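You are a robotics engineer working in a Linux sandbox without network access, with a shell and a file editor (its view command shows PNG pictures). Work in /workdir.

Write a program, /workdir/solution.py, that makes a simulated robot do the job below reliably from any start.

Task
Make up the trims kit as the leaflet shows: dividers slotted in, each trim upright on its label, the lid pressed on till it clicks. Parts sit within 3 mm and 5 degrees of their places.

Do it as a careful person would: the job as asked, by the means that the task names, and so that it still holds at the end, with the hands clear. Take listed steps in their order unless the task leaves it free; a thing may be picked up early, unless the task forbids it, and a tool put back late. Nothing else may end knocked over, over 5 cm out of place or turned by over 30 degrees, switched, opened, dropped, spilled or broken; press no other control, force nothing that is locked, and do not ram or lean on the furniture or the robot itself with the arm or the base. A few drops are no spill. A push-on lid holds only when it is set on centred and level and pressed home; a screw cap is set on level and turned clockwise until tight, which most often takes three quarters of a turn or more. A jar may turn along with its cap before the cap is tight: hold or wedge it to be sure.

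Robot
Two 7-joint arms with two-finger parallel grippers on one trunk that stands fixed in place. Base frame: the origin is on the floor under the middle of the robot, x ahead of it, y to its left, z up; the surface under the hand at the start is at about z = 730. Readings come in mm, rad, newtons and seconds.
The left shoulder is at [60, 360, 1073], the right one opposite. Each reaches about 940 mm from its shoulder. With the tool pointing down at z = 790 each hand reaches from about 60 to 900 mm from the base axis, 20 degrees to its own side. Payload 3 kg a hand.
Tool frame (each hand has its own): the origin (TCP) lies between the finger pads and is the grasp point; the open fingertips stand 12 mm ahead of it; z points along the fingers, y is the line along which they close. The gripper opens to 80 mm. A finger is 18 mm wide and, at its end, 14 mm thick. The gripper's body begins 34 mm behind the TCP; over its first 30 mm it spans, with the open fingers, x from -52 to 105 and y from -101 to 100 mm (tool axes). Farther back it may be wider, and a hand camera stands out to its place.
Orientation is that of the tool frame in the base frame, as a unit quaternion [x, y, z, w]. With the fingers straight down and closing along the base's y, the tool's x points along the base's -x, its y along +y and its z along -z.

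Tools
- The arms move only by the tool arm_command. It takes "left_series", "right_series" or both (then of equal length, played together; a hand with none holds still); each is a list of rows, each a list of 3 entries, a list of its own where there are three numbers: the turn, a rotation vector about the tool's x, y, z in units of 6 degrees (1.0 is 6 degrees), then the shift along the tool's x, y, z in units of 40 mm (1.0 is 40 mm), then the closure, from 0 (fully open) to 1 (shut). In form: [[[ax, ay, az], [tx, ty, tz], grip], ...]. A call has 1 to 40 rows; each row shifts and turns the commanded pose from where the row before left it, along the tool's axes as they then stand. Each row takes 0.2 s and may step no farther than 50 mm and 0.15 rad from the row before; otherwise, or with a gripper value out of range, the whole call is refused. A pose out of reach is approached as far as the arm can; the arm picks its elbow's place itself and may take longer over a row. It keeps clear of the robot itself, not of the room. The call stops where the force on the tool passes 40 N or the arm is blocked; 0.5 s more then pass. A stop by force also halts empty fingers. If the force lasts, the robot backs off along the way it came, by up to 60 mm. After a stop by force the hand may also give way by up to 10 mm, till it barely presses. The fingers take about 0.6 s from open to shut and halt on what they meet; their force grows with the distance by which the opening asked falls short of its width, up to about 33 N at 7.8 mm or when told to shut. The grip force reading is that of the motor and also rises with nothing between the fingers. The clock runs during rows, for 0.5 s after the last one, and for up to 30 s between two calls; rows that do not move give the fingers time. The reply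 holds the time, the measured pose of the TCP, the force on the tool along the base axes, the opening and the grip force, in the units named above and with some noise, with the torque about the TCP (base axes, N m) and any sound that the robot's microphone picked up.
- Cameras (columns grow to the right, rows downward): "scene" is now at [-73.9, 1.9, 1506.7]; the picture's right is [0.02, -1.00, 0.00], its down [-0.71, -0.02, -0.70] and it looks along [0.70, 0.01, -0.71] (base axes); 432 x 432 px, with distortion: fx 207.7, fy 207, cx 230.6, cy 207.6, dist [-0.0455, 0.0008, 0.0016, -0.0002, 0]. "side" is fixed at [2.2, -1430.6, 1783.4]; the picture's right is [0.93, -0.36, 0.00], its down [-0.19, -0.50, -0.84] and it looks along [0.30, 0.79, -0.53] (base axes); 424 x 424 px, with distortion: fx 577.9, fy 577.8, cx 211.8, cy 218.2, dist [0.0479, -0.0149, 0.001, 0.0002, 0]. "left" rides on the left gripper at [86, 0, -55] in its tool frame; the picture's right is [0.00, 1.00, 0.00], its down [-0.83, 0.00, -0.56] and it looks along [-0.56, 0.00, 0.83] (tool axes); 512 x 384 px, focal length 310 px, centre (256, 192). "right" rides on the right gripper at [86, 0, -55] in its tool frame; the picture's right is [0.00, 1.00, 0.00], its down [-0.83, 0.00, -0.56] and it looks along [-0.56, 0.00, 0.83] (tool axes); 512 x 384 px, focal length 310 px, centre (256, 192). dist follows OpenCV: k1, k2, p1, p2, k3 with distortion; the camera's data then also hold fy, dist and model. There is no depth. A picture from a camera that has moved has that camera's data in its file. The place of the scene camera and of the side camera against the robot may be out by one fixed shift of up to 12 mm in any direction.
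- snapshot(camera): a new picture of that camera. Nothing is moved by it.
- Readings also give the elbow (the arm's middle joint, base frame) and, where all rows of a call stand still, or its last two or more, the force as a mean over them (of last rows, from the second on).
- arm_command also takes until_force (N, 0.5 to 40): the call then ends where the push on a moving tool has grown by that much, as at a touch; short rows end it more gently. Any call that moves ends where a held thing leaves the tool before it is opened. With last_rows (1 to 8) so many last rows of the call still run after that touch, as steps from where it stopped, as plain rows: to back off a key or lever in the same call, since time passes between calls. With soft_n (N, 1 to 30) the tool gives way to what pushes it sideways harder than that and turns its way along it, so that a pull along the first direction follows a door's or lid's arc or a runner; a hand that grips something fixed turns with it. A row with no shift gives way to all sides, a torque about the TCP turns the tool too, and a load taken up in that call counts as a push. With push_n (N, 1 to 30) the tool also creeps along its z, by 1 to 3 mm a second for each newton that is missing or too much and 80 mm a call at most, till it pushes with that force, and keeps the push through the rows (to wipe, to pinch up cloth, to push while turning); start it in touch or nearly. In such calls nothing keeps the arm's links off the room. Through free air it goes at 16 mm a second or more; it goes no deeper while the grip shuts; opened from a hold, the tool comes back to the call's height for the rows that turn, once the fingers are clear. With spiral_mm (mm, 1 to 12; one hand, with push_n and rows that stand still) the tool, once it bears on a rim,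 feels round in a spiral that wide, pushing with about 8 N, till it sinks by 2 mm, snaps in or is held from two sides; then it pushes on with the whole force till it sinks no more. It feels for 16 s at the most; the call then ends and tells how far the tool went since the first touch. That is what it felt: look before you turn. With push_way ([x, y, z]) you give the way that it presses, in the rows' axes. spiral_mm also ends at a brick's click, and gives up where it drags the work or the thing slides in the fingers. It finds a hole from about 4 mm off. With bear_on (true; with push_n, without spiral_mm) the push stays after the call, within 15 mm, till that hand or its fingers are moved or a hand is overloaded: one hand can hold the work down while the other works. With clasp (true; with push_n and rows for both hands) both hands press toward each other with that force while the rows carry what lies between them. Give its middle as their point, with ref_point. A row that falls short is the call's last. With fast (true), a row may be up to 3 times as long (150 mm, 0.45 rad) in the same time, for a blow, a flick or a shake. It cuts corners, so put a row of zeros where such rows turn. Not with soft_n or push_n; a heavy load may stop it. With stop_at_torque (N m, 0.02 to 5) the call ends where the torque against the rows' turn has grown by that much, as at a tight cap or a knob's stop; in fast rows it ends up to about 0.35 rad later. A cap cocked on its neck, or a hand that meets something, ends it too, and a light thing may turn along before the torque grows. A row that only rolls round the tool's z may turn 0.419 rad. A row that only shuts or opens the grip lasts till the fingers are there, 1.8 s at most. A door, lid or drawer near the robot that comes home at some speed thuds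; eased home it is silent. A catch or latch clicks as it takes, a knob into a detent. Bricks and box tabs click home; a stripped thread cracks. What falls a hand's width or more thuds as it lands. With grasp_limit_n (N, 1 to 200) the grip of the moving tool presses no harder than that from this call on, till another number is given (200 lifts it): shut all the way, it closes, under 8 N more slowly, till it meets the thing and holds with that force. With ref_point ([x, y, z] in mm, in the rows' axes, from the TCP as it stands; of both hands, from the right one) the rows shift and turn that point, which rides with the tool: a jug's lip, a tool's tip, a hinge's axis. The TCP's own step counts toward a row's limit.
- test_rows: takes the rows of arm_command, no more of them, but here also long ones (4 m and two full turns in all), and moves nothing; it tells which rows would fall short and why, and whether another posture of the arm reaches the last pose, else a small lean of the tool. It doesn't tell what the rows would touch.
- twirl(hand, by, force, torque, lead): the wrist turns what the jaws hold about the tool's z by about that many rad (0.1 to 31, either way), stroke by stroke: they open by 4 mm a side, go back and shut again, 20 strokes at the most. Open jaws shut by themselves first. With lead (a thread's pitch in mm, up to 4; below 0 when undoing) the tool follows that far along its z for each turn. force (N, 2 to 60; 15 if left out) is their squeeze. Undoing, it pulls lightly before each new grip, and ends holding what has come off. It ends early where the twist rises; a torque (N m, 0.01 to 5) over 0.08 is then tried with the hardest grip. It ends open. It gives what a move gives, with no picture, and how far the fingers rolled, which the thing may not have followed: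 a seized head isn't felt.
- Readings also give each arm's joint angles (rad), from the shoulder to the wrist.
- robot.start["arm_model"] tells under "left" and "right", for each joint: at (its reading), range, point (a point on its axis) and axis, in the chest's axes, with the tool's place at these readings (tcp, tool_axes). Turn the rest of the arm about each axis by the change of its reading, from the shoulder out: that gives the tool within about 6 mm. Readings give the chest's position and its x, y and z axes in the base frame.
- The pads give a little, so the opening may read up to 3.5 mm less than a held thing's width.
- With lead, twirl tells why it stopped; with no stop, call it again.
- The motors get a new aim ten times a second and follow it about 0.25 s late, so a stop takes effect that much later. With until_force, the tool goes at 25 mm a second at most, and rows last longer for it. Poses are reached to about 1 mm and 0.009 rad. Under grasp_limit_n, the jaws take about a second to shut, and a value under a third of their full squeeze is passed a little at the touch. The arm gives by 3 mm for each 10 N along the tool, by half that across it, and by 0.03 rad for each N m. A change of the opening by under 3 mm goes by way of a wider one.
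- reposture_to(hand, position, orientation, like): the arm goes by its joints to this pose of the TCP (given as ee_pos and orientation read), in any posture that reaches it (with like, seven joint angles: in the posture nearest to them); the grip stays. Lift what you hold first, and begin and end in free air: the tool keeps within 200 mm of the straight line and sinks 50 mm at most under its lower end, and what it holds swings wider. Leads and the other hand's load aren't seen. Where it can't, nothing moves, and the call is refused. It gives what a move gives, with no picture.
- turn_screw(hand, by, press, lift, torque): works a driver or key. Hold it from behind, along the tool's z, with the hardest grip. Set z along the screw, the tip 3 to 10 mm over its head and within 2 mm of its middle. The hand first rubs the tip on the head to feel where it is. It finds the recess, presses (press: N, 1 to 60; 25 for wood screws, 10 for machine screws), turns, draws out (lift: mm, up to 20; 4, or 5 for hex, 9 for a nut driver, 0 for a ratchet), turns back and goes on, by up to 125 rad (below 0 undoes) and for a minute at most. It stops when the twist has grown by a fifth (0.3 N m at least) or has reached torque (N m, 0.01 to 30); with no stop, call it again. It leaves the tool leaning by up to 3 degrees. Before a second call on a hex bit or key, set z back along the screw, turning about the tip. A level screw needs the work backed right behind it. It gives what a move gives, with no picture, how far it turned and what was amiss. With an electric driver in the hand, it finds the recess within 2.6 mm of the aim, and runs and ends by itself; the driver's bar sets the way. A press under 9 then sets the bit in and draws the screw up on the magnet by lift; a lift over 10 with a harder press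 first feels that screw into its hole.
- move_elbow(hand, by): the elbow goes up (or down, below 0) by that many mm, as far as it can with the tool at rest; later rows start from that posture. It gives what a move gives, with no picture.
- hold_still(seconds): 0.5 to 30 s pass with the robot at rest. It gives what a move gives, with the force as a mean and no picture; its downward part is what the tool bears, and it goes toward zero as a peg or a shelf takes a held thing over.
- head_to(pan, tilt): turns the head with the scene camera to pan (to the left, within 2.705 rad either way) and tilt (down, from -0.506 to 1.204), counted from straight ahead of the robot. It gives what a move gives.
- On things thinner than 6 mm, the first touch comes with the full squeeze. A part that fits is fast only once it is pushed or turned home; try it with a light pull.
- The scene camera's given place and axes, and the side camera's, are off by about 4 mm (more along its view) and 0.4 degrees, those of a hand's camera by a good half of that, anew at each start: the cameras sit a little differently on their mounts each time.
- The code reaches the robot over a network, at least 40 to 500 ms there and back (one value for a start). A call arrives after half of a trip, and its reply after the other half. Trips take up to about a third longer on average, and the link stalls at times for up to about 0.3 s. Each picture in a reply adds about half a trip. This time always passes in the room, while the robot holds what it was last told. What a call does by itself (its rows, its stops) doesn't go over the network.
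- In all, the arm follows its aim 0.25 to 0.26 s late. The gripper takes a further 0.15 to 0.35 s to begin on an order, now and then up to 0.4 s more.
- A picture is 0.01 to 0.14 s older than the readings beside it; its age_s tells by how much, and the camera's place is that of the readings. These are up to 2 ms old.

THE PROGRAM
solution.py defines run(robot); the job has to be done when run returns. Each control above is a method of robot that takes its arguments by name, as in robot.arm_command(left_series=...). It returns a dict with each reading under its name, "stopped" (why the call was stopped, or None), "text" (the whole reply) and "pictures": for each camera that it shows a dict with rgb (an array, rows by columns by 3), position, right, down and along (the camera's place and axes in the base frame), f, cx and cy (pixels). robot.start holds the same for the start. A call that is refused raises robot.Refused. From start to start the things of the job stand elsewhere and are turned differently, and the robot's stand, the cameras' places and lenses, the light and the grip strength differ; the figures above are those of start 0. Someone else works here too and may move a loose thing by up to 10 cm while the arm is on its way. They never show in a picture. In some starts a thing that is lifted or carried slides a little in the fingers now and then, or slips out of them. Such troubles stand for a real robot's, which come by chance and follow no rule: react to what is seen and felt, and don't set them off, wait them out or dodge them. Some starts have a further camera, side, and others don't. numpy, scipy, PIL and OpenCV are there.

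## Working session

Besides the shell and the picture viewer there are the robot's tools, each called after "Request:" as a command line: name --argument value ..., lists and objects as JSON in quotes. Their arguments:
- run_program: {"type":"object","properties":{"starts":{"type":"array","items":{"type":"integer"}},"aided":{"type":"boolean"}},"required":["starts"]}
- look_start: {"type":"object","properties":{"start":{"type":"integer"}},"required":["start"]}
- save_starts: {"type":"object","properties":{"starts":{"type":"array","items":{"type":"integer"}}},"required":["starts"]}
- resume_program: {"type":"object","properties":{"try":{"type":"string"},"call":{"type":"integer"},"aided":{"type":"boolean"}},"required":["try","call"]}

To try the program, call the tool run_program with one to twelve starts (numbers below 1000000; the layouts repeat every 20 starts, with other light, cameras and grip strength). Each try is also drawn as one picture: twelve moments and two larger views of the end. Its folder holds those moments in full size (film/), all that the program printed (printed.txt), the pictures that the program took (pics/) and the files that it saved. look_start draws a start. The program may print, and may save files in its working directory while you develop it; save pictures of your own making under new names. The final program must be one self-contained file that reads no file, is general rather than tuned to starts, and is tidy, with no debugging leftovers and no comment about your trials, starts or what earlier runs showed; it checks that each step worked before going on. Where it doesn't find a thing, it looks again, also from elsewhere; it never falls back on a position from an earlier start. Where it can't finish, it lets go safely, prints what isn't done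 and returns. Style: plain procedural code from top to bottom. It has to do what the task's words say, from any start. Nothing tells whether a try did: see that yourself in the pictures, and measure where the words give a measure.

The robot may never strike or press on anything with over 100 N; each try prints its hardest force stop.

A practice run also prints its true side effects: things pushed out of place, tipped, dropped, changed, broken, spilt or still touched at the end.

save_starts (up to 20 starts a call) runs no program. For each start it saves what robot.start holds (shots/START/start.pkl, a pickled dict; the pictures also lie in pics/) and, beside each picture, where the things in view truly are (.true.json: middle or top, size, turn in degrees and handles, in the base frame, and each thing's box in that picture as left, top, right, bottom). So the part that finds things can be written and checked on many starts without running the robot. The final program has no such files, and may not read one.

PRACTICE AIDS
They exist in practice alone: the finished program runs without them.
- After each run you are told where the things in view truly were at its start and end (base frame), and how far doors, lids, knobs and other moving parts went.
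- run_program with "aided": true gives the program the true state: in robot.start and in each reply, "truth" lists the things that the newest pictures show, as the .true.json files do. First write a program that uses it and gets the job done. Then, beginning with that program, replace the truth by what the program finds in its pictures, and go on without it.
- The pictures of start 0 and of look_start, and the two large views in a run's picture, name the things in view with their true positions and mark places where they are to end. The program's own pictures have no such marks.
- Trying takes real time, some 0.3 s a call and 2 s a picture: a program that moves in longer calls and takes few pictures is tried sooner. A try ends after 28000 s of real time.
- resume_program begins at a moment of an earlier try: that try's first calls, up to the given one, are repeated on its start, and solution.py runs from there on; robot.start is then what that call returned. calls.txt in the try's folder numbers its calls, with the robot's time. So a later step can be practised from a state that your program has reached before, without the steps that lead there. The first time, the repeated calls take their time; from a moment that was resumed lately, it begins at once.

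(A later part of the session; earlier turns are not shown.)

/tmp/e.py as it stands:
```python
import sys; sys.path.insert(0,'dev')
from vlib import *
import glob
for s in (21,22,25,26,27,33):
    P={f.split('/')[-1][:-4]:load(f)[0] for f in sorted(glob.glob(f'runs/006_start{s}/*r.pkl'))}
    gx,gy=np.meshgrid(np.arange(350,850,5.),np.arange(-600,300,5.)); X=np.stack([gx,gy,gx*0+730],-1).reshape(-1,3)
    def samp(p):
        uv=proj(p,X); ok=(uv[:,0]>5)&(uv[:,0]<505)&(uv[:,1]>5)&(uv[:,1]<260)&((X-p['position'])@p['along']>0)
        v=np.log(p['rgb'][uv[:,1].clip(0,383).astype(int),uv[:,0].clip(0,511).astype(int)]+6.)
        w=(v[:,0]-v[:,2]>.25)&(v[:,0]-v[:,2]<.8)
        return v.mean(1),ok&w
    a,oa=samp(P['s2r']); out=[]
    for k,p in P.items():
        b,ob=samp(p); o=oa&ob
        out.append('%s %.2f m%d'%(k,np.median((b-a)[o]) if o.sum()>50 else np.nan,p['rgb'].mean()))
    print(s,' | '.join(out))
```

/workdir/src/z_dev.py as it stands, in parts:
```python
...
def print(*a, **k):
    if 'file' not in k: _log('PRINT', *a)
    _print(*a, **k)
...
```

Request:
run_program --starts '[136,137,138,139,140,141,142,143,144,145]'

```text
start 136: the program ran to its end; ended at 771 s after 408 calls; force stops 0; side effects: none; picture: runs/043_start136/film.png
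truly, at the start (base frame, mm): trims case middle [486.0, -6.0, 756.0], turned 160.0 degrees; long divider middle [558.0, -305.0, 758.0], turned -90.0 degrees; short divider middle [591.0, -245.0, 758.0], turned -90.0 degrees; short divider middle [621.0, -365.0, 758.0], turned -90.0 degrees; short divider middle [651.0, -245.0, 758.0], turned -90.0 degrees; small white spool middle [428.0, 496.0, 749.0], turned -86.0 degrees; small red spool middle [663.0, 236.0, 757.0], turned 111.0 degrees; small blue spool middle [466.0, 303.0, 749.0], turned -22.0 degrees; needle tube middle [804.0, 379.0, 757.0], turned -123.0 degrees; elastic roll middle [444.0, 203.0, 745.0], turned -68.0 degrees; size label roll middle [835.0, 275.0, 751.0], turned -107.0 degrees; orange button pot middle [724.0, 210.0, 756.0], turned 179.0 degrees; press stud tin middle [744.0, -65.0, 744.0], turned 58.0 degrees; trims case lid middle [751.0, -305.0, 752.0], turned -90.0 degrees; small pink spool middle [578.0, 359.0, 757.0], turned -90.0 degrees; trims kit parts board middle [683.0, 325.0, 734.0], turned -90.0 degrees
truly, at the end (base frame, mm): trims case middle [483.0, -10.0, 756.0], turned 160.0 degrees; long divider middle [483.0, -11.0, 756.0], turned -20.0 degrees; short divider middle [540.0, -31.0, 756.0], turned -110.0 degrees; short divider middle [482.0, -10.0, 756.0], turned -110.0 degrees; short divider middle [425.0, 10.0, 756.0], turned -110.0 degrees; small white spool middle [557.0, -73.0, 755.0], turned -115.0 degrees; small red spool middle [500.0, -51.0, 755.0], turned 111.0 degrees; small blue spool middle [443.0, -31.0, 755.0], turned -22.0 degrees; needle tube middle [386.0, -10.0, 755.0], turned -153.0 degrees; elastic roll middle [580.0, -9.0, 751.0], turned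 -68.0 degrees; size label roll middle [523.0, 11.0, 751.0], turned -78.0 degrees; orange button pot middle [466.0, 31.0, 754.0], turned 164.0 degrees; press stud tin middle [407.0, 53.0, 750.0], turned 118.0 degrees; trims case lid middle [483.0, -10.0, 789.0], turned -20.0 degrees; small pink spool middle [578.0, 359.0, 757.0], turned -90.0 degrees; purple button pot middle [653.0, 427.0, 756.0], turned -90.0 degrees
The kit is made up and the lid has clicked on.

start 137: the program ran to its end; ended at 812 s after 426 calls; force stops 1, the hardest at 40 N; side effects: none; picture: runs/043_start137/film.png
truly, at the start (base frame, mm): trims case middle [636.0, -81.0, 756.0], turned -91.0 degrees; long divider middle [558.0, -405.0, 758.0], turned -90.0 degrees; short divider middle [591.0, -345.0, 758.0], turned -90.0 degrees; short divider middle [621.0, -465.0, 758.0], turned -90.0 degrees; short divider middle [651.0, -345.0, 758.0], turned -90.0 degrees; small white spool middle [501.0, 57.0, 749.0], turned -127.0 degrees; small red spool middle [464.0, 283.0, 749.0], turned -121.0 degrees; small blue spool middle [767.0, 314.0, 757.0], turned -157.0 degrees; needle tube middle [792.0, -10.0, 749.0], turned -26.0 degrees; elastic roll middle [477.0, 172.0, 745.0], turned -72.0 degrees; size label roll middle [431.0, 110.0, 745.0], turned -69.0 degrees; orange button pot middle [754.0, 116.0, 756.0], turned 112.0 degrees; press stud tin middle [793.0, 207.0, 752.0], turned 163.0 degrees; trims case lid middle [800.0, -472.0, 750.0], turned 79.0 degrees; small pink spool middle [570.0, 289.0, 757.0], turned -93.0 degrees; purple button pot middle [648.0, 353.0, 756.0], turned -93.0 degrees
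truly, at the end (base frame, mm): trims case middle [632.0, -78.0, 756.0], turned -91.0 degrees; long divider middle [632.0, -77.0, 756.0], turned 89.0 degrees; short divider middle [633.0, -17.0, 756.0], turned 0.0 degrees; short divider middle [633.0, -78.0, 756.0], turned -1.0 degrees; short divider middle [632.0, -138.0, 756.0], turned 180.0 degrees; small white spool middle [666.0, 14.0, 755.0], turned -103.0 degrees; small red spool middle [666.0, -48.0, 755.0], turned -112.0 degrees; small blue spool middle [666.0, -109.0, 755.0], turned -163.0 degrees; needle tube middle [665.0, -171.0, 755.0], turned -80.0 degrees; elastic roll middle [599.0, 14.0, 751.0], turned -63.0 degrees; size label roll middle [599.0, -47.0, 751.0], turned -29.0 degrees; orange button pot middle [598.0, -108.0, 754.0], turned 56.0 degrees; press stud tin middle [599.0, -170.0, 750.0], turned 93.0 degrees; trims case lid middle [632.0, -78.0, 789.0], turned 89.0 degrees; small pink spool middle [570.0, 289.0, 757.0], turned -93.0 degrees; purple button pot middle [648.0, 353.0, 756.0], turned -93.0 degrees
the long divider slipped out of the fingers; trying again
The kit is made up and the lid has clicked on.

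start 138: the program ran to its end; ended at 697 s after 438 calls; force stops 0; side effects: none; picture: runs/043_start138/film.png
truly, at the start (base frame, mm): trims case middle [691.0, 41.0, 756.0], turned -90.0 degrees; long divider middle [608.0, -255.0, 758.0], turned -90.0 degrees; short divider middle [641.0, -195.0, 758.0], turned -90.0 degrees; short divider middle [671.0, -315.0, 758.0], turned -90.0 degrees; short divider middle [701.0, -195.0, 758.0], turned -90.0 degrees; small white spool middle [843.0, 399.0, 757.0], turned -129.0 degrees; small red spool middle [600.0, 352.0, 757.0], turned -6.0 degrees; small blue spool middle [518.0, 297.0, 749.0], turned 33.0 degrees; needle tube middle [616.0, 202.0, 749.0], turned -126.0 degrees; elastic roll middle [687.0, 248.0, 753.0], turned 113.0 degrees; size label roll middle [816.0, 82.0, 745.0], turned -145.0 degrees; orange button pot middle [805.0, 462.0, 756.0], turned 72.0 degrees; press stud tin middle [575.0, -13.0, 744.0], turned -54.0 degrees; trims case lid middle [856.0, -304.0, 752.0], turned -171.0 degrees; small pink spool middle [628.0, 409.0, 757.0], turned -90.0 degrees; trims kit parts board middle [733.0, -255.0, 740.0], turned -90.0 degrees
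truly, at the end (base frame, mm): trims case middle [667.0, 18.0, 756.0], turned -89.0 degrees; long divider middle [667.0, 19.0, 756.0], turned -89.0 degrees; short divider middle [666.0, 79.0, 756.0], turned -179.0 degrees; short divider middle [667.0, 18.0, 756.0], turned 1.0 degrees; short divider middle [668.0, -43.0, 756.0], turned 1.0 degrees; small white spool middle [699.0, 110.0, 755.0], turned -133.0 degrees; small red spool middle [699.0, 49.0, 755.0], turned 5.0 degrees; small blue spool middle [700.0, -11.0, 755.0], turned 29.0 degrees; needle tube middle [702.0, -72.0, 755.0], turned -116.0 degrees; elastic roll middle [630.0, 109.0, 751.0], turned 122.0 degrees; size label roll middle [633.0, 48.0, 751.0], turned -90.0 degrees; orange button pot middle [634.0, -13.0, 754.0], turned 68.0 degrees; press stud tin middle [634.0, -74.0, 750.0], turned -104.0 degrees; trims case lid middle [667.0, 18.0, 789.0], turned -89.0 degrees; blue jersey middle [491.0, -740.0, 752.0]; small pink spool middle [628.0, 409.0, 757.0], turned -90.0 degrees
the short divider slipped out of the fingers; trying again
the fingers did not close on the short divider; trying again
The kit is made up and the lid has clicked on.

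start 139: the program ran to its end; ended at 802 s after 518 calls; force stops 0; side effects: none; picture: runs/043_start139/film.png
truly, at the start (base frame, mm): trims case middle [751.0, -152.0, 756.0], turned -117.0 degrees; long divider middle [608.0, -455.0, 758.0], turned -90.0 degrees; short divider middle [641.0, -395.0, 758.0], turned -90.0 degrees; short divider middle [671.0, -515.0, 758.0], turned -90.0 degrees; short divider middle [701.0, -395.0, 758.0], turned -90.0 degrees; small white spool middle [797.0, 283.0, 757.0], turned 87.0 degrees; small red spool middle [809.0, -2.0, 744.0], turned 10.0 degrees; small blue spool middle [848.0, 156.0, 757.0], turned 35.0 degrees; needle tube middle [524.0, 108.0, 749.0], turned -113.0 degrees; elastic roll middle [847.0, 277.0, 753.0], turned 113.0 degrees; size label roll middle [485.0, 167.0, 745.0], turned -132.0 degrees; orange button pot middle [670.0, 123.0, 756.0], turned 137.0 degrees; press stud tin middle [505.0, 48.0, 744.0], turned 143.0 degrees; trims case lid middle [801.0, -455.0, 752.0], turned -90.0 degrees; small pink spool middle [628.0, 209.0, 757.0], turned -90.0 degrees; purple button pot middle [703.0, 277.0, 756.0], turned -90.0 degrees
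truly, at the end (base frame, mm): trims case middle [626.0, -164.0, 756.0], turned -116.0 degrees; long divider middle [627.0, -164.0, 756.0], turned -116.0 degrees; short divider middle [653.0, -109.0, 756.0], turned -26.0 degrees; short divider middle [626.0, -164.0, 756.0], turned -26.0 degrees; short divider middle [600.0, -219.0, 756.0], turned -26.0 degrees; small white spool middle [695.0, -96.0, 755.0], turned 57.0 degrees; small red spool middle [671.0, -152.0, 755.0], turned 40.0 degrees; small blue spool middle [643.0, -207.0, 755.0], turned 0.0 degrees; needle tube middle [617.0, -262.0, 755.0], turned -178.0 degrees; elastic roll middle [636.0, -67.0, 751.0], turned 112.0 degrees; size label roll middle [608.0, -122.0, 751.0], turned -133.0 degrees; orange button pot middle [583.0, -177.0, 754.0], turned 136.0 degrees; press stud tin middle [554.0, -231.0, 750.0], turned 142.0 degrees; trims case lid middle [626.0, -164.0, 789.0], turned -116.0 degrees; trims kit parts board middle [733.0, -455.0, 740.0], turned -90.0 degrees; purple button pot middle [703.0, 277.0, 756.0], turned -90.0 degrees
no hand can get at the red spool; trying again
The kit is made up and the lid has clicked on.

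start 140: the program ran to its end; ended at 617 s after 354 calls; force stops 0; side effects: none; picture: runs/043_start140/film.png
truly, at the start (base frame, mm): trims case middle [682.0, 23.0, 756.0], turned -103.0 degrees; long divider middle [558.0, -305.0, 758.0], turned -90.0 degrees; short divider middle [591.0, -245.0, 758.0], turned -90.0 degrees; short divider middle [621.0, -365.0, 758.0], turned -90.0 degrees; short divider middle [651.0, -245.0, 758.0], turned -90.0 degrees; small white spool middle [692.0, 528.0, 749.0], turned -12.0 degrees; small red spool middle [424.0, 357.0, 749.0], turned 51.0 degrees; small blue spool middle [527.0, 153.0, 749.0], turned -122.0 degrees; needle tube middle [796.0, 424.0, 757.0], turned -8.0 degrees; elastic roll middle [588.0, 302.0, 753.0], turned 144.0 degrees; size label roll middle [611.0, 240.0, 753.0], turned -127.0 degrees; orange button pot middle [457.0, 45.0, 748.0], turned -124.0 degrees; press stud tin middle [465.0, 183.0, 744.0], turned -36.0 degrees; trims case lid middle [751.0, -305.0, 752.0], turned -90.0 degrees; small pink spool middle [578.0, 359.0, 757.0], turned -90.0 degrees; purple button pot middle [653.0, 427.0, 756.0], turned -90.0 degrees
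truly, at the end (base frame, mm): trims case middle [679.0, 23.0, 756.0], turned -103.0 degrees; long divider middle [680.0, 23.0, 756.0], turned -103.0 degrees; short divider middle [693.0, 82.0, 756.0], turned -13.0 degrees; short divider middle [679.0, 23.0, 756.0], turned -13.0 degrees; short divider middle [666.0, -37.0, 756.0], turned -13.0 degrees; small white spool middle [733.0, 104.0, 755.0], turned -46.0 degrees; small red spool middle [719.0, 45.0, 755.0], turned 32.0 degrees; small blue spool middle [704.0, -14.0, 755.0], turned -126.0 degrees; needle tube middle [691.0, -75.0, 755.0], turned -42.0 degrees; elastic roll middle [668.0, 120.0, 751.0], turned 140.0 degrees; size label roll middle [654.0, 60.0, 751.0], turned -132.0 degrees; orange button pot middle [640.0, 1.0, 754.0], turned -113.0 degrees; press stud tin middle [626.0, -59.0, 750.0], turned -40.0 degrees; trims case lid middle [679.0, 23.0, 789.0], turned -103.0 degrees; small pink spool middle [578.0, 359.0, 757.0], turned -90.0 degrees; purple button pot middle [653.0, 427.0, 756.0], turned -90.0 degrees
The kit is made up and the lid has clicked on.

start 141: the program did not end by itself; ended at 439 s after 265 calls; force stops 0; side effects: none; picture: runs/043_start141/film.png
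truly, at the start (base frame, mm): trims case middle [678.0, -40.0, 756.0], turned -90.0 degrees; long divider middle [608.0, -355.0, 758.0], turned -90.0 degrees; short divider middle [641.0, -295.0, 758.0], turned -90.0 degrees; short divider middle [671.0, -415.0, 758.0], turned -90.0 degrees; short divider middle [701.0, -295.0, 758.0], turned -90.0 degrees; small white spool middle [477.0, -11.0, 749.0], turned 143.0 degrees; small red spool middle [900.0, 219.0, 744.0], turned 96.0 degrees; small blue spool middle [455.0, 289.0, 749.0], turned -62.0 degrees; needle tube middle [813.0, -42.0, 749.0], turned 152.0 degrees; elastic roll middle [729.0, 438.0, 745.0], turned -57.0 degrees; size label roll middle [793.0, 96.0, 745.0], turned 112.0 degrees; orange button pot middle [690.0, 196.0, 756.0], turned 93.0 degrees; press stud tin middle [549.0, -106.0, 744.0], turned 76.0 degrees; trims case lid middle [801.0, -355.0, 752.0], turned -90.0 degrees; small pink spool middle [609.0, 284.0, 757.0], turned -87.0 degrees; trims kit parts board middle [733.0, -355.0, 740.0], turned -90.0 degrees
truly, at the end (base frame, mm): trims case middle [675.0, -43.0, 756.0], turned -90.0 degrees; long divider middle [675.0, -43.0, 756.0], turned -90.0 degrees; short divider middle [674.0, 18.0, 756.0], turned 0.0 degrees; short divider middle [675.0, -43.0, 756.0], turned 0.0 degrees; short divider middle [674.0, -104.0, 756.0], turned -180.0 degrees; small white spool middle [477.0, -11.0, 749.0], turned 143.0 degrees; small red spool middle [426.0, 92.0, 749.0], turned 135.0 degrees; small blue spool middle [710.0, -73.0, 755.0], turned -102.0 degrees; needle tube middle [709.0, -134.0, 755.0], turned 98.0 degrees; elastic roll middle [729.0, 438.0, 745.0], turned -57.0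 degrees; size label roll middle [793.0, 96.0, 745.0], turned 112.0 degrees; orange button pot middle [690.0, 196.0, 756.0], turned 93.0 degrees; press stud tin middle [549.0, -106.0, 744.0], turned 76.0 degrees; trims case lid middle [801.0, -355.0, 752.0], turned -90.0 degrees; small pink spool middle [609.0, 284.0, 757.0], turned -87.0 degrees; trims kit parts board middle [716.0, 255.0, 734.0], turned -87.0 degrees

start 142: the program ran to its end; ended at 875 s after 500 calls; force stops 0; side effects: none; picture: runs/043_start142/film.png
truly, at the start (base frame, mm): trims case middle [693.0, -205.0, 756.0], turned 22.0 degrees; long divider middle [608.0, -505.0, 758.0], turned -90.0 degrees; short divider middle [641.0, -445.0, 758.0], turned -90.0 degrees; short divider middle [671.0, -565.0, 758.0], turned -90.0 degrees; short divider middle [701.0, -445.0, 758.0], turned -90.0 degrees; small white spool middle [824.0, 95.0, 757.0], turned -92.0 degrees; small red spool middle [568.0, -51.0, 749.0], turned 7.0 degrees; small blue spool middle [866.0, 171.0, 757.0], turned -63.0 degrees; needle tube middle [557.0, 31.0, 741.0], turned -91.0 degrees; elastic roll middle [472.0, 51.0, 745.0], turned 22.0 degrees; size label roll middle [782.0, -4.0, 753.0], turned -179.0 degrees; orange button pot middle [760.0, 190.0, 756.0], turned 170.0 degrees; press stud tin middle [508.0, -115.0, 744.0], turned 104.0 degrees; trims case lid middle [879.0, -567.0, 752.0], turned -6.0 degrees; small pink spool middle [628.0, 159.0, 757.0], turned -90.0 degrees; trims kit parts board middle [733.0, 125.0, 734.0], turned -90.0 degrees
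truly, at the end (base frame, mm): trims case middle [689.0, -201.0, 756.0], turned 22.0 degrees; long divider middle [689.0, -201.0, 756.0], turned -158.0 degrees; short divider middle [632.0, -224.0, 756.0], turned -68.0 degrees; short divider middle [689.0, -201.0, 756.0], turned -68.0 degrees; short divider middle [746.0, -179.0, 756.0], turned -68.0 degrees; small white spool middle [592.0, -204.0, 755.0], turned -135.0 degrees; small red spool middle [649.0, -181.0, 755.0], turned -7.0 degrees; small blue spool middle [705.0, -158.0, 755.0], turned -44.0 degrees; needle tube middle [761.0, -136.0, 755.0], turned 169.0 degrees; elastic roll middle [617.0, -266.0, 751.0], turned -8.0 degrees; size label roll middle [674.0, -244.0, 751.0], turned 121.0 degrees; orange button pot middle [729.0, -221.0, 754.0], turned 111.0 degrees; press stud tin middle [787.0, -199.0, 750.0], turned 105.0 degrees; trims case lid middle [689.0, -201.0, 789.0], turned 22.0 degrees; trims kit parts board middle [733.0, -505.0, 740.0], turned -90.0 degrees
The kit is made up and the lid has clicked on.

start 143: the program ran to its end; ended at 882 s after 549 calls; force stops 0; side effects: none; picture: runs/043_start143/film.png
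truly, at the start (base frame, mm): trims case middle [711.0, -88.0, 756.0], turned -174.0 degrees; long divider middle [608.0, -355.0, 758.0], turned -90.0 degrees; short divider middle [641.0, -295.0, 758.0], turned -90.0 degrees; short divider middle [671.0, -415.0, 758.0], turned -90.0 degrees; short divider middle [701.0, -295.0, 758.0], turned -90.0 degrees; small white spool middle [821.0, 293.0, 757.0], turned -7.0 degrees; small red spool middle [440.0, 339.0, 749.0], turned -109.0 degrees; small blue spool middle [804.0, 77.0, 749.0], turned -90.0 degrees; needle tube middle [768.0, 182.0, 757.0], turned 168.0 degrees; elastic roll middle [897.0, 250.0, 745.0], turned -47.0 degrees; size label roll middle [618.0, 461.0, 745.0], turned 63.0 degrees; orange button pot middle [495.0, 172.0, 748.0], turned -166.0 degrees; press stud tin middle [563.0, 94.0, 744.0], turned 115.0 degrees; trims case lid middle [801.0, -355.0, 752.0], turned -90.0 degrees; small pink spool middle [628.0, 309.0, 757.0], turned -90.0 degrees; purple button pot middle [703.0, 377.0, 756.0], turned -90.0 degrees
truly, at the end (base frame, mm): trims case middle [679.0, -109.0, 756.0], turned -173.0 degrees; long divider middle [679.0, -109.0, 756.0], turned -173.0 degrees; short divider middle [740.0, -102.0, 756.0], turned -83.0 degrees; short divider middle [679.0, -109.0, 756.0], turned -83.0 degrees; short divider middle [619.0, -116.0, 756.0], turned -83.0 degrees; small white spool middle [773.0, -131.0, 755.0], turned -38.0 degrees; small red spool middle [713.0, -139.0, 755.0], turned -152.0 degrees; small blue spool middle [652.0, -145.0, 755.0], turned -52.0 degrees; needle tube middle [593.0, -153.0, 755.0], turned 94.0 degrees; elastic roll middle [766.0, -65.0, 751.0],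 turned -70.0 degrees; size label roll middle [705.0, -73.0, 751.0], turned 68.0 degrees; orange button pot middle [646.0, -79.0, 754.0], turned 134.0 degrees; press stud tin middle [584.0, -86.0, 750.0], turned 86.0 degrees; trims case lid middle [679.0, -109.0, 789.0], turned -173.0 degrees; small pink spool middle [628.0, 309.0, 757.0], turned -90.0 degrees; purple button pot middle [703.0, 377.0, 756.0], turned -90.0 degrees
the white spool slipped out of the fingers; trying again
the orange button pot slipped out of the fingers; trying again
the fingers did not close on the elastic roll; trying again
The kit is made up and the lid has clicked on.

start 144: the program ran to its end; ended at 666 s after 409 calls; force stops 0; side effects: none; picture: runs/043_start144/film.png
truly, at the start (base frame, mm): trims case middle [481.0, -253.0, 756.0], turned 4.0 degrees; long divider middle [558.0, -505.0, 758.0], turned -90.0 degrees; short divider middle [591.0, -445.0, 758.0], turned -90.0 degrees; short divider middle [621.0, -565.0, 758.0], turned -90.0 degrees; short divider middle [651.0, -445.0, 758.0], turned -90.0 degrees; small white spool middle [746.0, 14.0, 757.0], turned -90.0 degrees; small red spool middle [788.0, 18.0, 757.0], turned -179.0 degrees; small blue spool middle [725.0, 188.0, 757.0], turned -105.0 degrees; needle tube middle [653.0, 46.0, 757.0], turned -11.0 degrees; elastic roll middle [493.0, -108.0, 745.0], turned 132.0 degrees; size label roll middle [464.0, 33.0, 745.0], turned -121.0 degrees; orange button pot middle [481.0, 165.0, 748.0], turned 110.0 degrees; press stud tin middle [507.0, 300.0, 744.0], turned 132.0 degrees; trims case lid middle [751.0, -505.0, 752.0], turned -90.0 degrees; small pink spool middle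 [578.0, 159.0, 757.0], turned -90.0 degrees; purple button pot middle [653.0, 227.0, 756.0], turned -90.0 degrees
truly, at the end (base frame, mm): trims case middle [475.0, -257.0, 756.0], turned 5.0 degrees; long divider middle [476.0, -257.0, 756.0], turned -175.0 degrees; short divider middle [415.0, -263.0, 756.0], turned -86.0 degrees; short divider middle [475.0, -257.0, 756.0], turned -85.0 degrees; short divider middle [536.0, -253.0, 756.0], turned -85.0 degrees; small white spool middle [383.0, -232.0, 755.0], turned -151.0 degrees; small red spool middle [443.0, -227.0, 755.0], turned 165.0 degrees; small blue spool middle [504.0, -221.0, 755.0], turned 179.0 degrees; needle tube middle [563.0, -217.0, 755.0], turned -57.0 degrees; elastic roll middle [386.0, -298.0, 751.0], turned 100.0 degrees; size label roll middle [448.0, -294.0, 751.0], turned -167.0 degrees; orange button pot middle [508.0, -289.0, 754.0], turned 64.0 degrees; press stud tin middle [570.0, -283.0, 750.0], turned 71.0 degrees; trims case lid middle [475.0, -257.0, 789.0], turned -175.0 degrees; trims kit parts board middle [683.0, -505.0, 740.0], turned -90.0 degrees; purple button pot middle [653.0, 227.0, 756.0], turned -90.0 degrees
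The kit is made up and the lid has clicked on.

start 145: the program ran to its end; ended at 906 s after 579 calls; force stops 0; side effects: none; picture: runs/043_start145/film.png
truly, at the start (base frame, mm): trims case middle [727.0, -210.0, 756.0], turned -90.0 degrees; long divider middle [658.0, -505.0, 758.0], turned -90.0 degrees; short divider middle [691.0, -445.0, 758.0], turned -90.0 degrees; short divider middle [721.0, -565.0, 758.0], turned -90.0 degrees; short divider middle [751.0, -445.0, 758.0], turned -90.0 degrees; small white spool middle [869.0, -146.0, 749.0], turned -54.0 degrees; small red spool middle [491.0, 48.0, 749.0], turned 89.0 degrees; small blue spool middle [800.0, 106.0, 757.0], turned -8.0 degrees; needle tube middle [615.0, -217.0, 749.0], turned 122.0 degrees; elastic roll middle [850.0, -210.0, 745.0], turned -42.0 degrees; size label roll middle [587.0, 185.0, 745.0], turned 82.0 degrees; orange button pot middle [661.0, -24.0, 752.0], turned -26.0 degrees; press stud tin middle [675.0, 334.0, 744.0], turned -87.0 degrees; trims case lid middle [851.0, -505.0, 752.0], turned -90.0 degrees; small pink spool middle [678.0, 159.0, 757.0], turned -90.0 degrees; purple button pot middle [753.0, 227.0, 756.0], turned -90.0 degrees
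truly, at the end (base frame, mm): trims case middle [751.0, -220.0, 756.0], turned -92.0 degrees; long divider middle [751.0, -220.0, 756.0], turned -92.0 degrees; short divider middle [754.0, -160.0, 756.0], turned -2.0 degrees; short divider middle [751.0, -221.0, 756.0], turned -2.0 degrees; short divider middle [749.0, -281.0, 756.0], turned 178.0 degrees; small white spool middle [788.0, -130.0, 755.0], turned -82.0 degrees; small red spool middle [784.0, -191.0, 755.0], turned 63.0 degrees; small blue spool middle [781.0, -252.0, 755.0], turned -21.0 degrees; needle tube middle [781.0, -313.0, 755.0], turned 110.0 degrees; elastic roll middle [720.0, -129.0, 751.0], turned -56.0 degrees; size label roll middle [718.0, -189.0, 751.0], turned 39.0 degrees; orange button pot middle [715.0, -249.0, 754.0], turned -27.0 degrees; press stud tin middle [713.0, -310.0, 750.0], turned -113.0 degrees; trims case lid middle [751.0, -220.0, 789.0], turned -92.0 degrees; trims kit parts board middle [783.0, -505.0, 740.0], turned -90.0 degrees
the short divider caught on the case; trying again
The kit is made up and the lid has clicked on.
```

```bash
cd /workdir && ls -la runs/043_start141 && cat runs/043_start141/printed.txt; tail -12 runs/043_start141/calls.txt; ls -la --time-style=full-iso runs/043_start141/pics | tail -5; ls -ld --time-style=full-iso runs/043_*; free -m; cat /sys/fs/cgroup/memory.max /sys/fs/cgroup/memory.events /sys/fs/cgroup/memory.peak 2>/dev/null; dmesg 2>/dev/null | tail; df -h /workdir /tmp; ulimit -a
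```

```text
total 1228
drwxr-xr-x   4 agent agent    4096 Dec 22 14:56 .
drwxr-xr-x 180 agent agent    4096 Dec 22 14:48 ..
-rw-r--r--   1 agent agent    5975 Jan  1  1970 calls.txt
drwxr-xr-x   2 agent agent    4096 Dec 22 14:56 film
-rw-r--r--   1 agent agent 1133280 Jan  1  1970 film.png
drwxr-xr-x   2 agent agent    4096 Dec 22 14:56 pics
-rw-r--r--   1 agent agent       0 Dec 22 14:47 printed.txt
-rw-r--r--   1 agent agent   96710 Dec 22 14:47 solution.py
254 419.9 s arm_command
255 421.0 s arm_command
256 423.0 s arm_command
257 424.8 s arm_command
258 424.8 s snapshot
259 425.6 s test_rows
260 431.4 s arm_command
261 431.4 s snapshot
262 433.4 s arm_command
263 435.8 s arm_command
264 437.0 s arm_command
265 439.3 s arm_command
-rw-r--r-- 1 agent agent 214308 1970-01-01 00:00:00.000000000 +0000 285_left.png
-rw-r--r-- 1 agent agent    193 1970-01-01 00:00:00.000000000 +0000 294_left.json
-rw-r--r-- 1 agent agent 218294 1970-01-01 00:00:00.000000000 +0000 294_left.png
-rw-r--r-- 1 agent agent    196 1970-01-01 00:00:00.000000000 +0000 297_left.json
-rw-r--r-- 1 agent agent 237138 1970-01-01 00:00:00.000000000 +0000 297_left.png
drwxr-xr-x 4 agent agent 4096 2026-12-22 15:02:38.177000161 +0000 runs/043_start136
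drwxr-xr-x 4 agent agent 4096 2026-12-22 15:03:28.872997884 +0000 runs/043_start137
drwxr-xr-x 4 agent agent 4096 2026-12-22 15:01:50.305002310 +0000 runs/043_start138
drwxr-xr-x 4 agent agent 4096 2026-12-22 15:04:04.084996302 +0000 runs/043_start139
drwxr-xr-x 4 agent agent 4096 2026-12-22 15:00:20.461006345 +0000 runs/043_start140
drwxr-xr-x 4 agent agent 4096 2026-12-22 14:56:48.593015860 +0000 runs/043_start141
drwxr-xr-x 4 agent agent 4096 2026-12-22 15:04:27.024995272 +0000 runs/043_start142
drwxr-xr-x 4 agent agent 4096 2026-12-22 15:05:30.160992437 +0000 runs/043_start143
drwxr-xr-x 4 agent agent 4096 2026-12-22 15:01:05.737004312 +0000 runs/043_start144
drwxr-xr-x 4 agent agent 4096 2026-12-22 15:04:46.640994391 +0000 runs/043_start145
               total        used        free      shared  buff/cache   available
Mem:            3984         332        3681          13         189        3651
Swap:              0           0           0
Filesystem      Size  Used Avail Use% Mounted on
/dev/vda        252G  4.8G   77G   6% /
/dev/vda        252G  4.8G   77G   6% /
real-time non-blocking time  (microseconds, -R) unlimited
core file size              (blocks, -c) 0
data seg size               (kbytes, -d) unlimited
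scheduling priority                 (-e) 0
file size                   (blocks, -f) unlimited
pending signals                     (-i) 15871
max locked memory           (kbytes, -l) 8192
max memory size             (kbytes, -m) unlimited
open files                          (-n) 20000
pipe size                (512 bytes, -p) 8
POSIX message queues         (bytes, -q) 819200
real-time priority                  (-r) 0
stack size                  (kbytes, -s) 8192
cpu time                   (seconds, -t) unlimited
max user processes                  (-u) 15871
virtual memory              (kbytes, -v) unlimited
file locks                          (-x) unlimited
```

View /workdir/runs/043_start141/film.png

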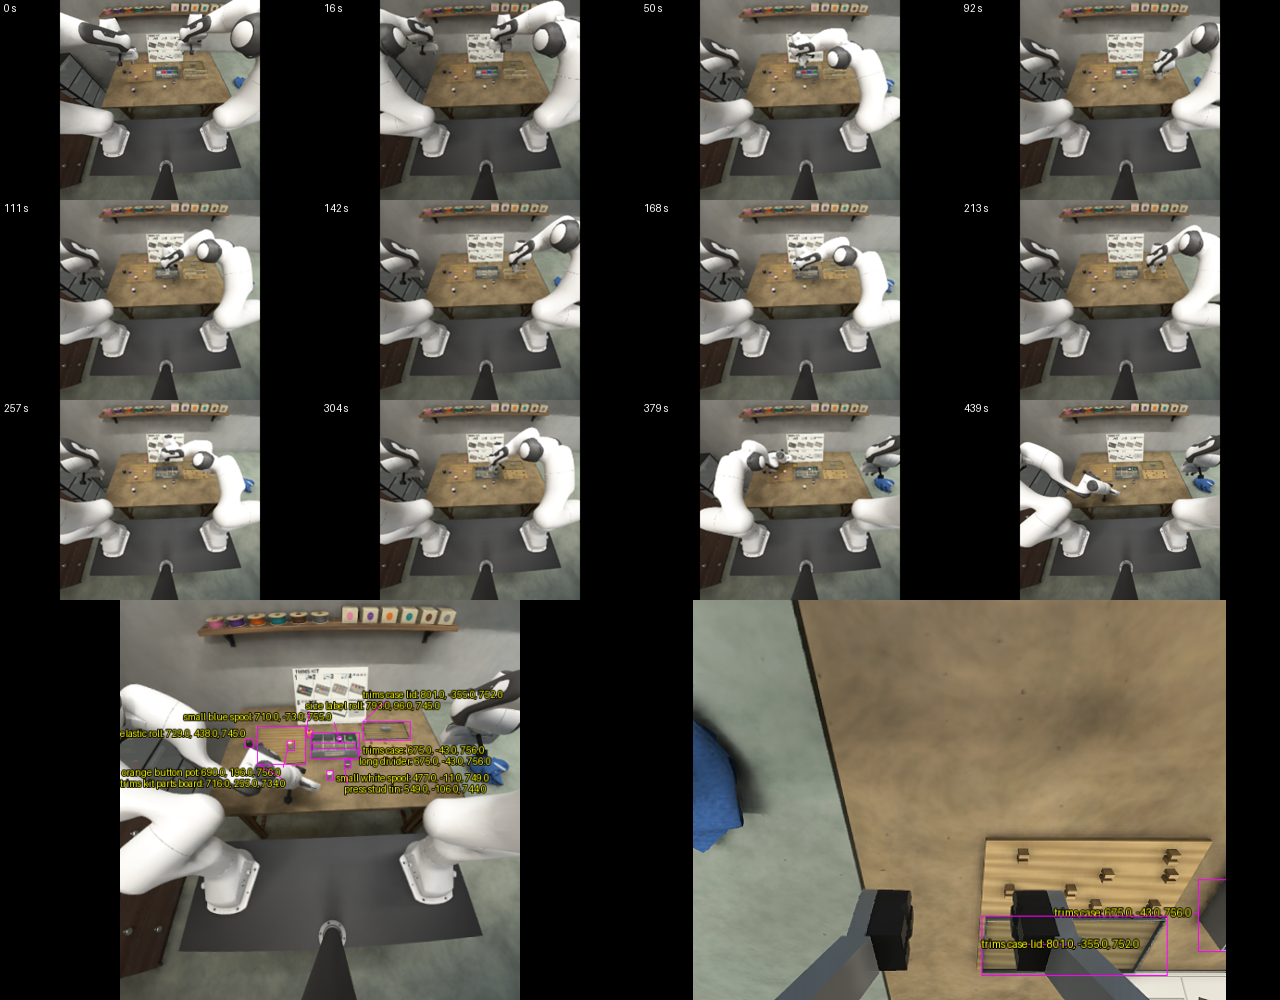

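```bash
cd /workdir && cat dev/sub.py && grep -n "\.views\|views=\|4096\|view\.tones\|view\.field\|cv2.remap" src/[1-6]*.py && python3 -c "import numpy; print(numpy.__version__)"; cat dev/regress.py
```

```text
def sub(f, a, b, n=1):
    import glob
    f = glob.glob('/workdir/src/%s*' % f)[0]
    s = open(f).read(); assert s.count(a) >= 1, (f, a); assert n == 0 or s.count(a) == n, (f, a, s.count(a)); open(f, 'w').write(s.replace(a, b))
def between(f, a, b, new):
    import glob
    f = glob.glob('/workdir/src/%s*' % f)[0]
    s = open(f).read(); i = s.index(a); j = s.index(b, i + 1) if b else len(s); open(f, 'w').write(s[:i] + new + s[j:])
src/2_vision.py:90:    view.tones, view.field = np.dstack([tones, np.ones_like(tones[..., 0])]), edge_field(view.rgb)
src/2_vision.py:96:    clear = view.tones[..., 3].copy()
src/2_vision.py:99:    field = view.field * clear[..., None]
src/2_vision.py:101:    maps = dict(tones=np.dstack([view.tones[..., :3], clear]), edges=[(4096 * layer).astype(np.int16) for layer in layers])
src/2_vision.py:117:    return (seen[..., 0] * (dv * dv - du * du) - seen[..., 1] * (2 * du * dv)) / (4096 * (du * du + dv * dv) + 1e-6)
src/2_vision.py:136:        seen = cv2.remap(view.edges[blur], u[:, :n].copy(), v[:, :n].copy(), cv2.INTER_LINEAR)
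src/2_vision.py:138:        sums[1] += (seen[..., 2] * facing[:, :n]).sum(axis=1) / 4096
src/2_vision.py:139:        seen = cv2.remap(view.tones, u[:, n:marks].copy(), v[:, n:marks].copy(), cv2.INTER_LINEAR)
src/3_models.py:26:                 groove=None, lost=False, home=False, views=[], stops=[])
src/3_models.py:247:    shape, tones = thing.shape, view.tones[1::2, 1::2].reshape(-1, 4)
src/3_models.py:248:    rows, columns = np.mgrid[1:view.tones.shape[0]:2, 1:view.tones.shape[1]:2].reshape(2, -1)
src/3_models.py:279:        seen = cv2.remap(view.tones, u.copy(), v.copy(), cv2.INTER_LINEAR)[0]
src/3_models.py:291:        seen = cv2.remap(view.edges[1], u.copy(), v.copy(), cv2.INTER_LINEAR)
src/3_models.py:292:        lengths = seen[..., 2] / 4096 * np.hypot(*ways)[:, None]
src/3_models.py:339:    field = view.edges[2] / 4096
src/3_models.py:340:    creamy = cv2.dilate(likeness(view.tones[..., :3] - 0.3 * SIDE_SHADE, TONES["cream"]), np.ones((5, 5))) > 0.2
src/4_room.py:243:        views = showing(thing.views + views, thing, thing.p)
src/4_room.py:248:    thing.p, thing.R, thing.lost, thing.views = p, R, False, views
2.3.5
import sys,re,glob,os; sys.path.insert(0,'/workdir/dev')
from e import *
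from multiprocessing import Pool
def one(a):
    run,n,name=a
    job,v=load(run,n)
    c=[t for t in job.things if t.name==name and not t.home] or [thing(job,name)]
    t=min(c,key=lambda t:np.linalg.norm(t.p-v.tool[0]) if t.p is not None else 0)
    v=prepare(job,v,t if name!='case' and t.p is not None else None)
    ok=recognise(job,t,[v]); tr=truth(v,name)
    if not ok or not tr: return run,n,name,None
    return run,n,name,min((t.p-x['centre'] for x in tr),key=np.linalg.norm)
if __name__=='__main__':
    names=sys.argv[1].split(','); todo=[]
    for r in sys.argv[2:]:
      for d in sorted(glob.glob('/workdir/runs/%s*'%r)):
        for l in open(d+'/log.txt'):
            m=re.search(r' see (.*) \[(\d+)\] ',l)
            if m and any(k in m.group(1) for k in names): todo.append((os.path.basename(d),int(m.group(2)),m.group(1)))
    R=Pool(2).map(one,todo)
    E=np.array([np.linalg.norm(r[3]) for r in R if r[3] is not None]); print(len(R),'median',np.median(E),'p95',np.percentile(E,95))
    for r in R:
        if r[3] is None or np.linalg.norm(r[3])>2: print(*r)
```

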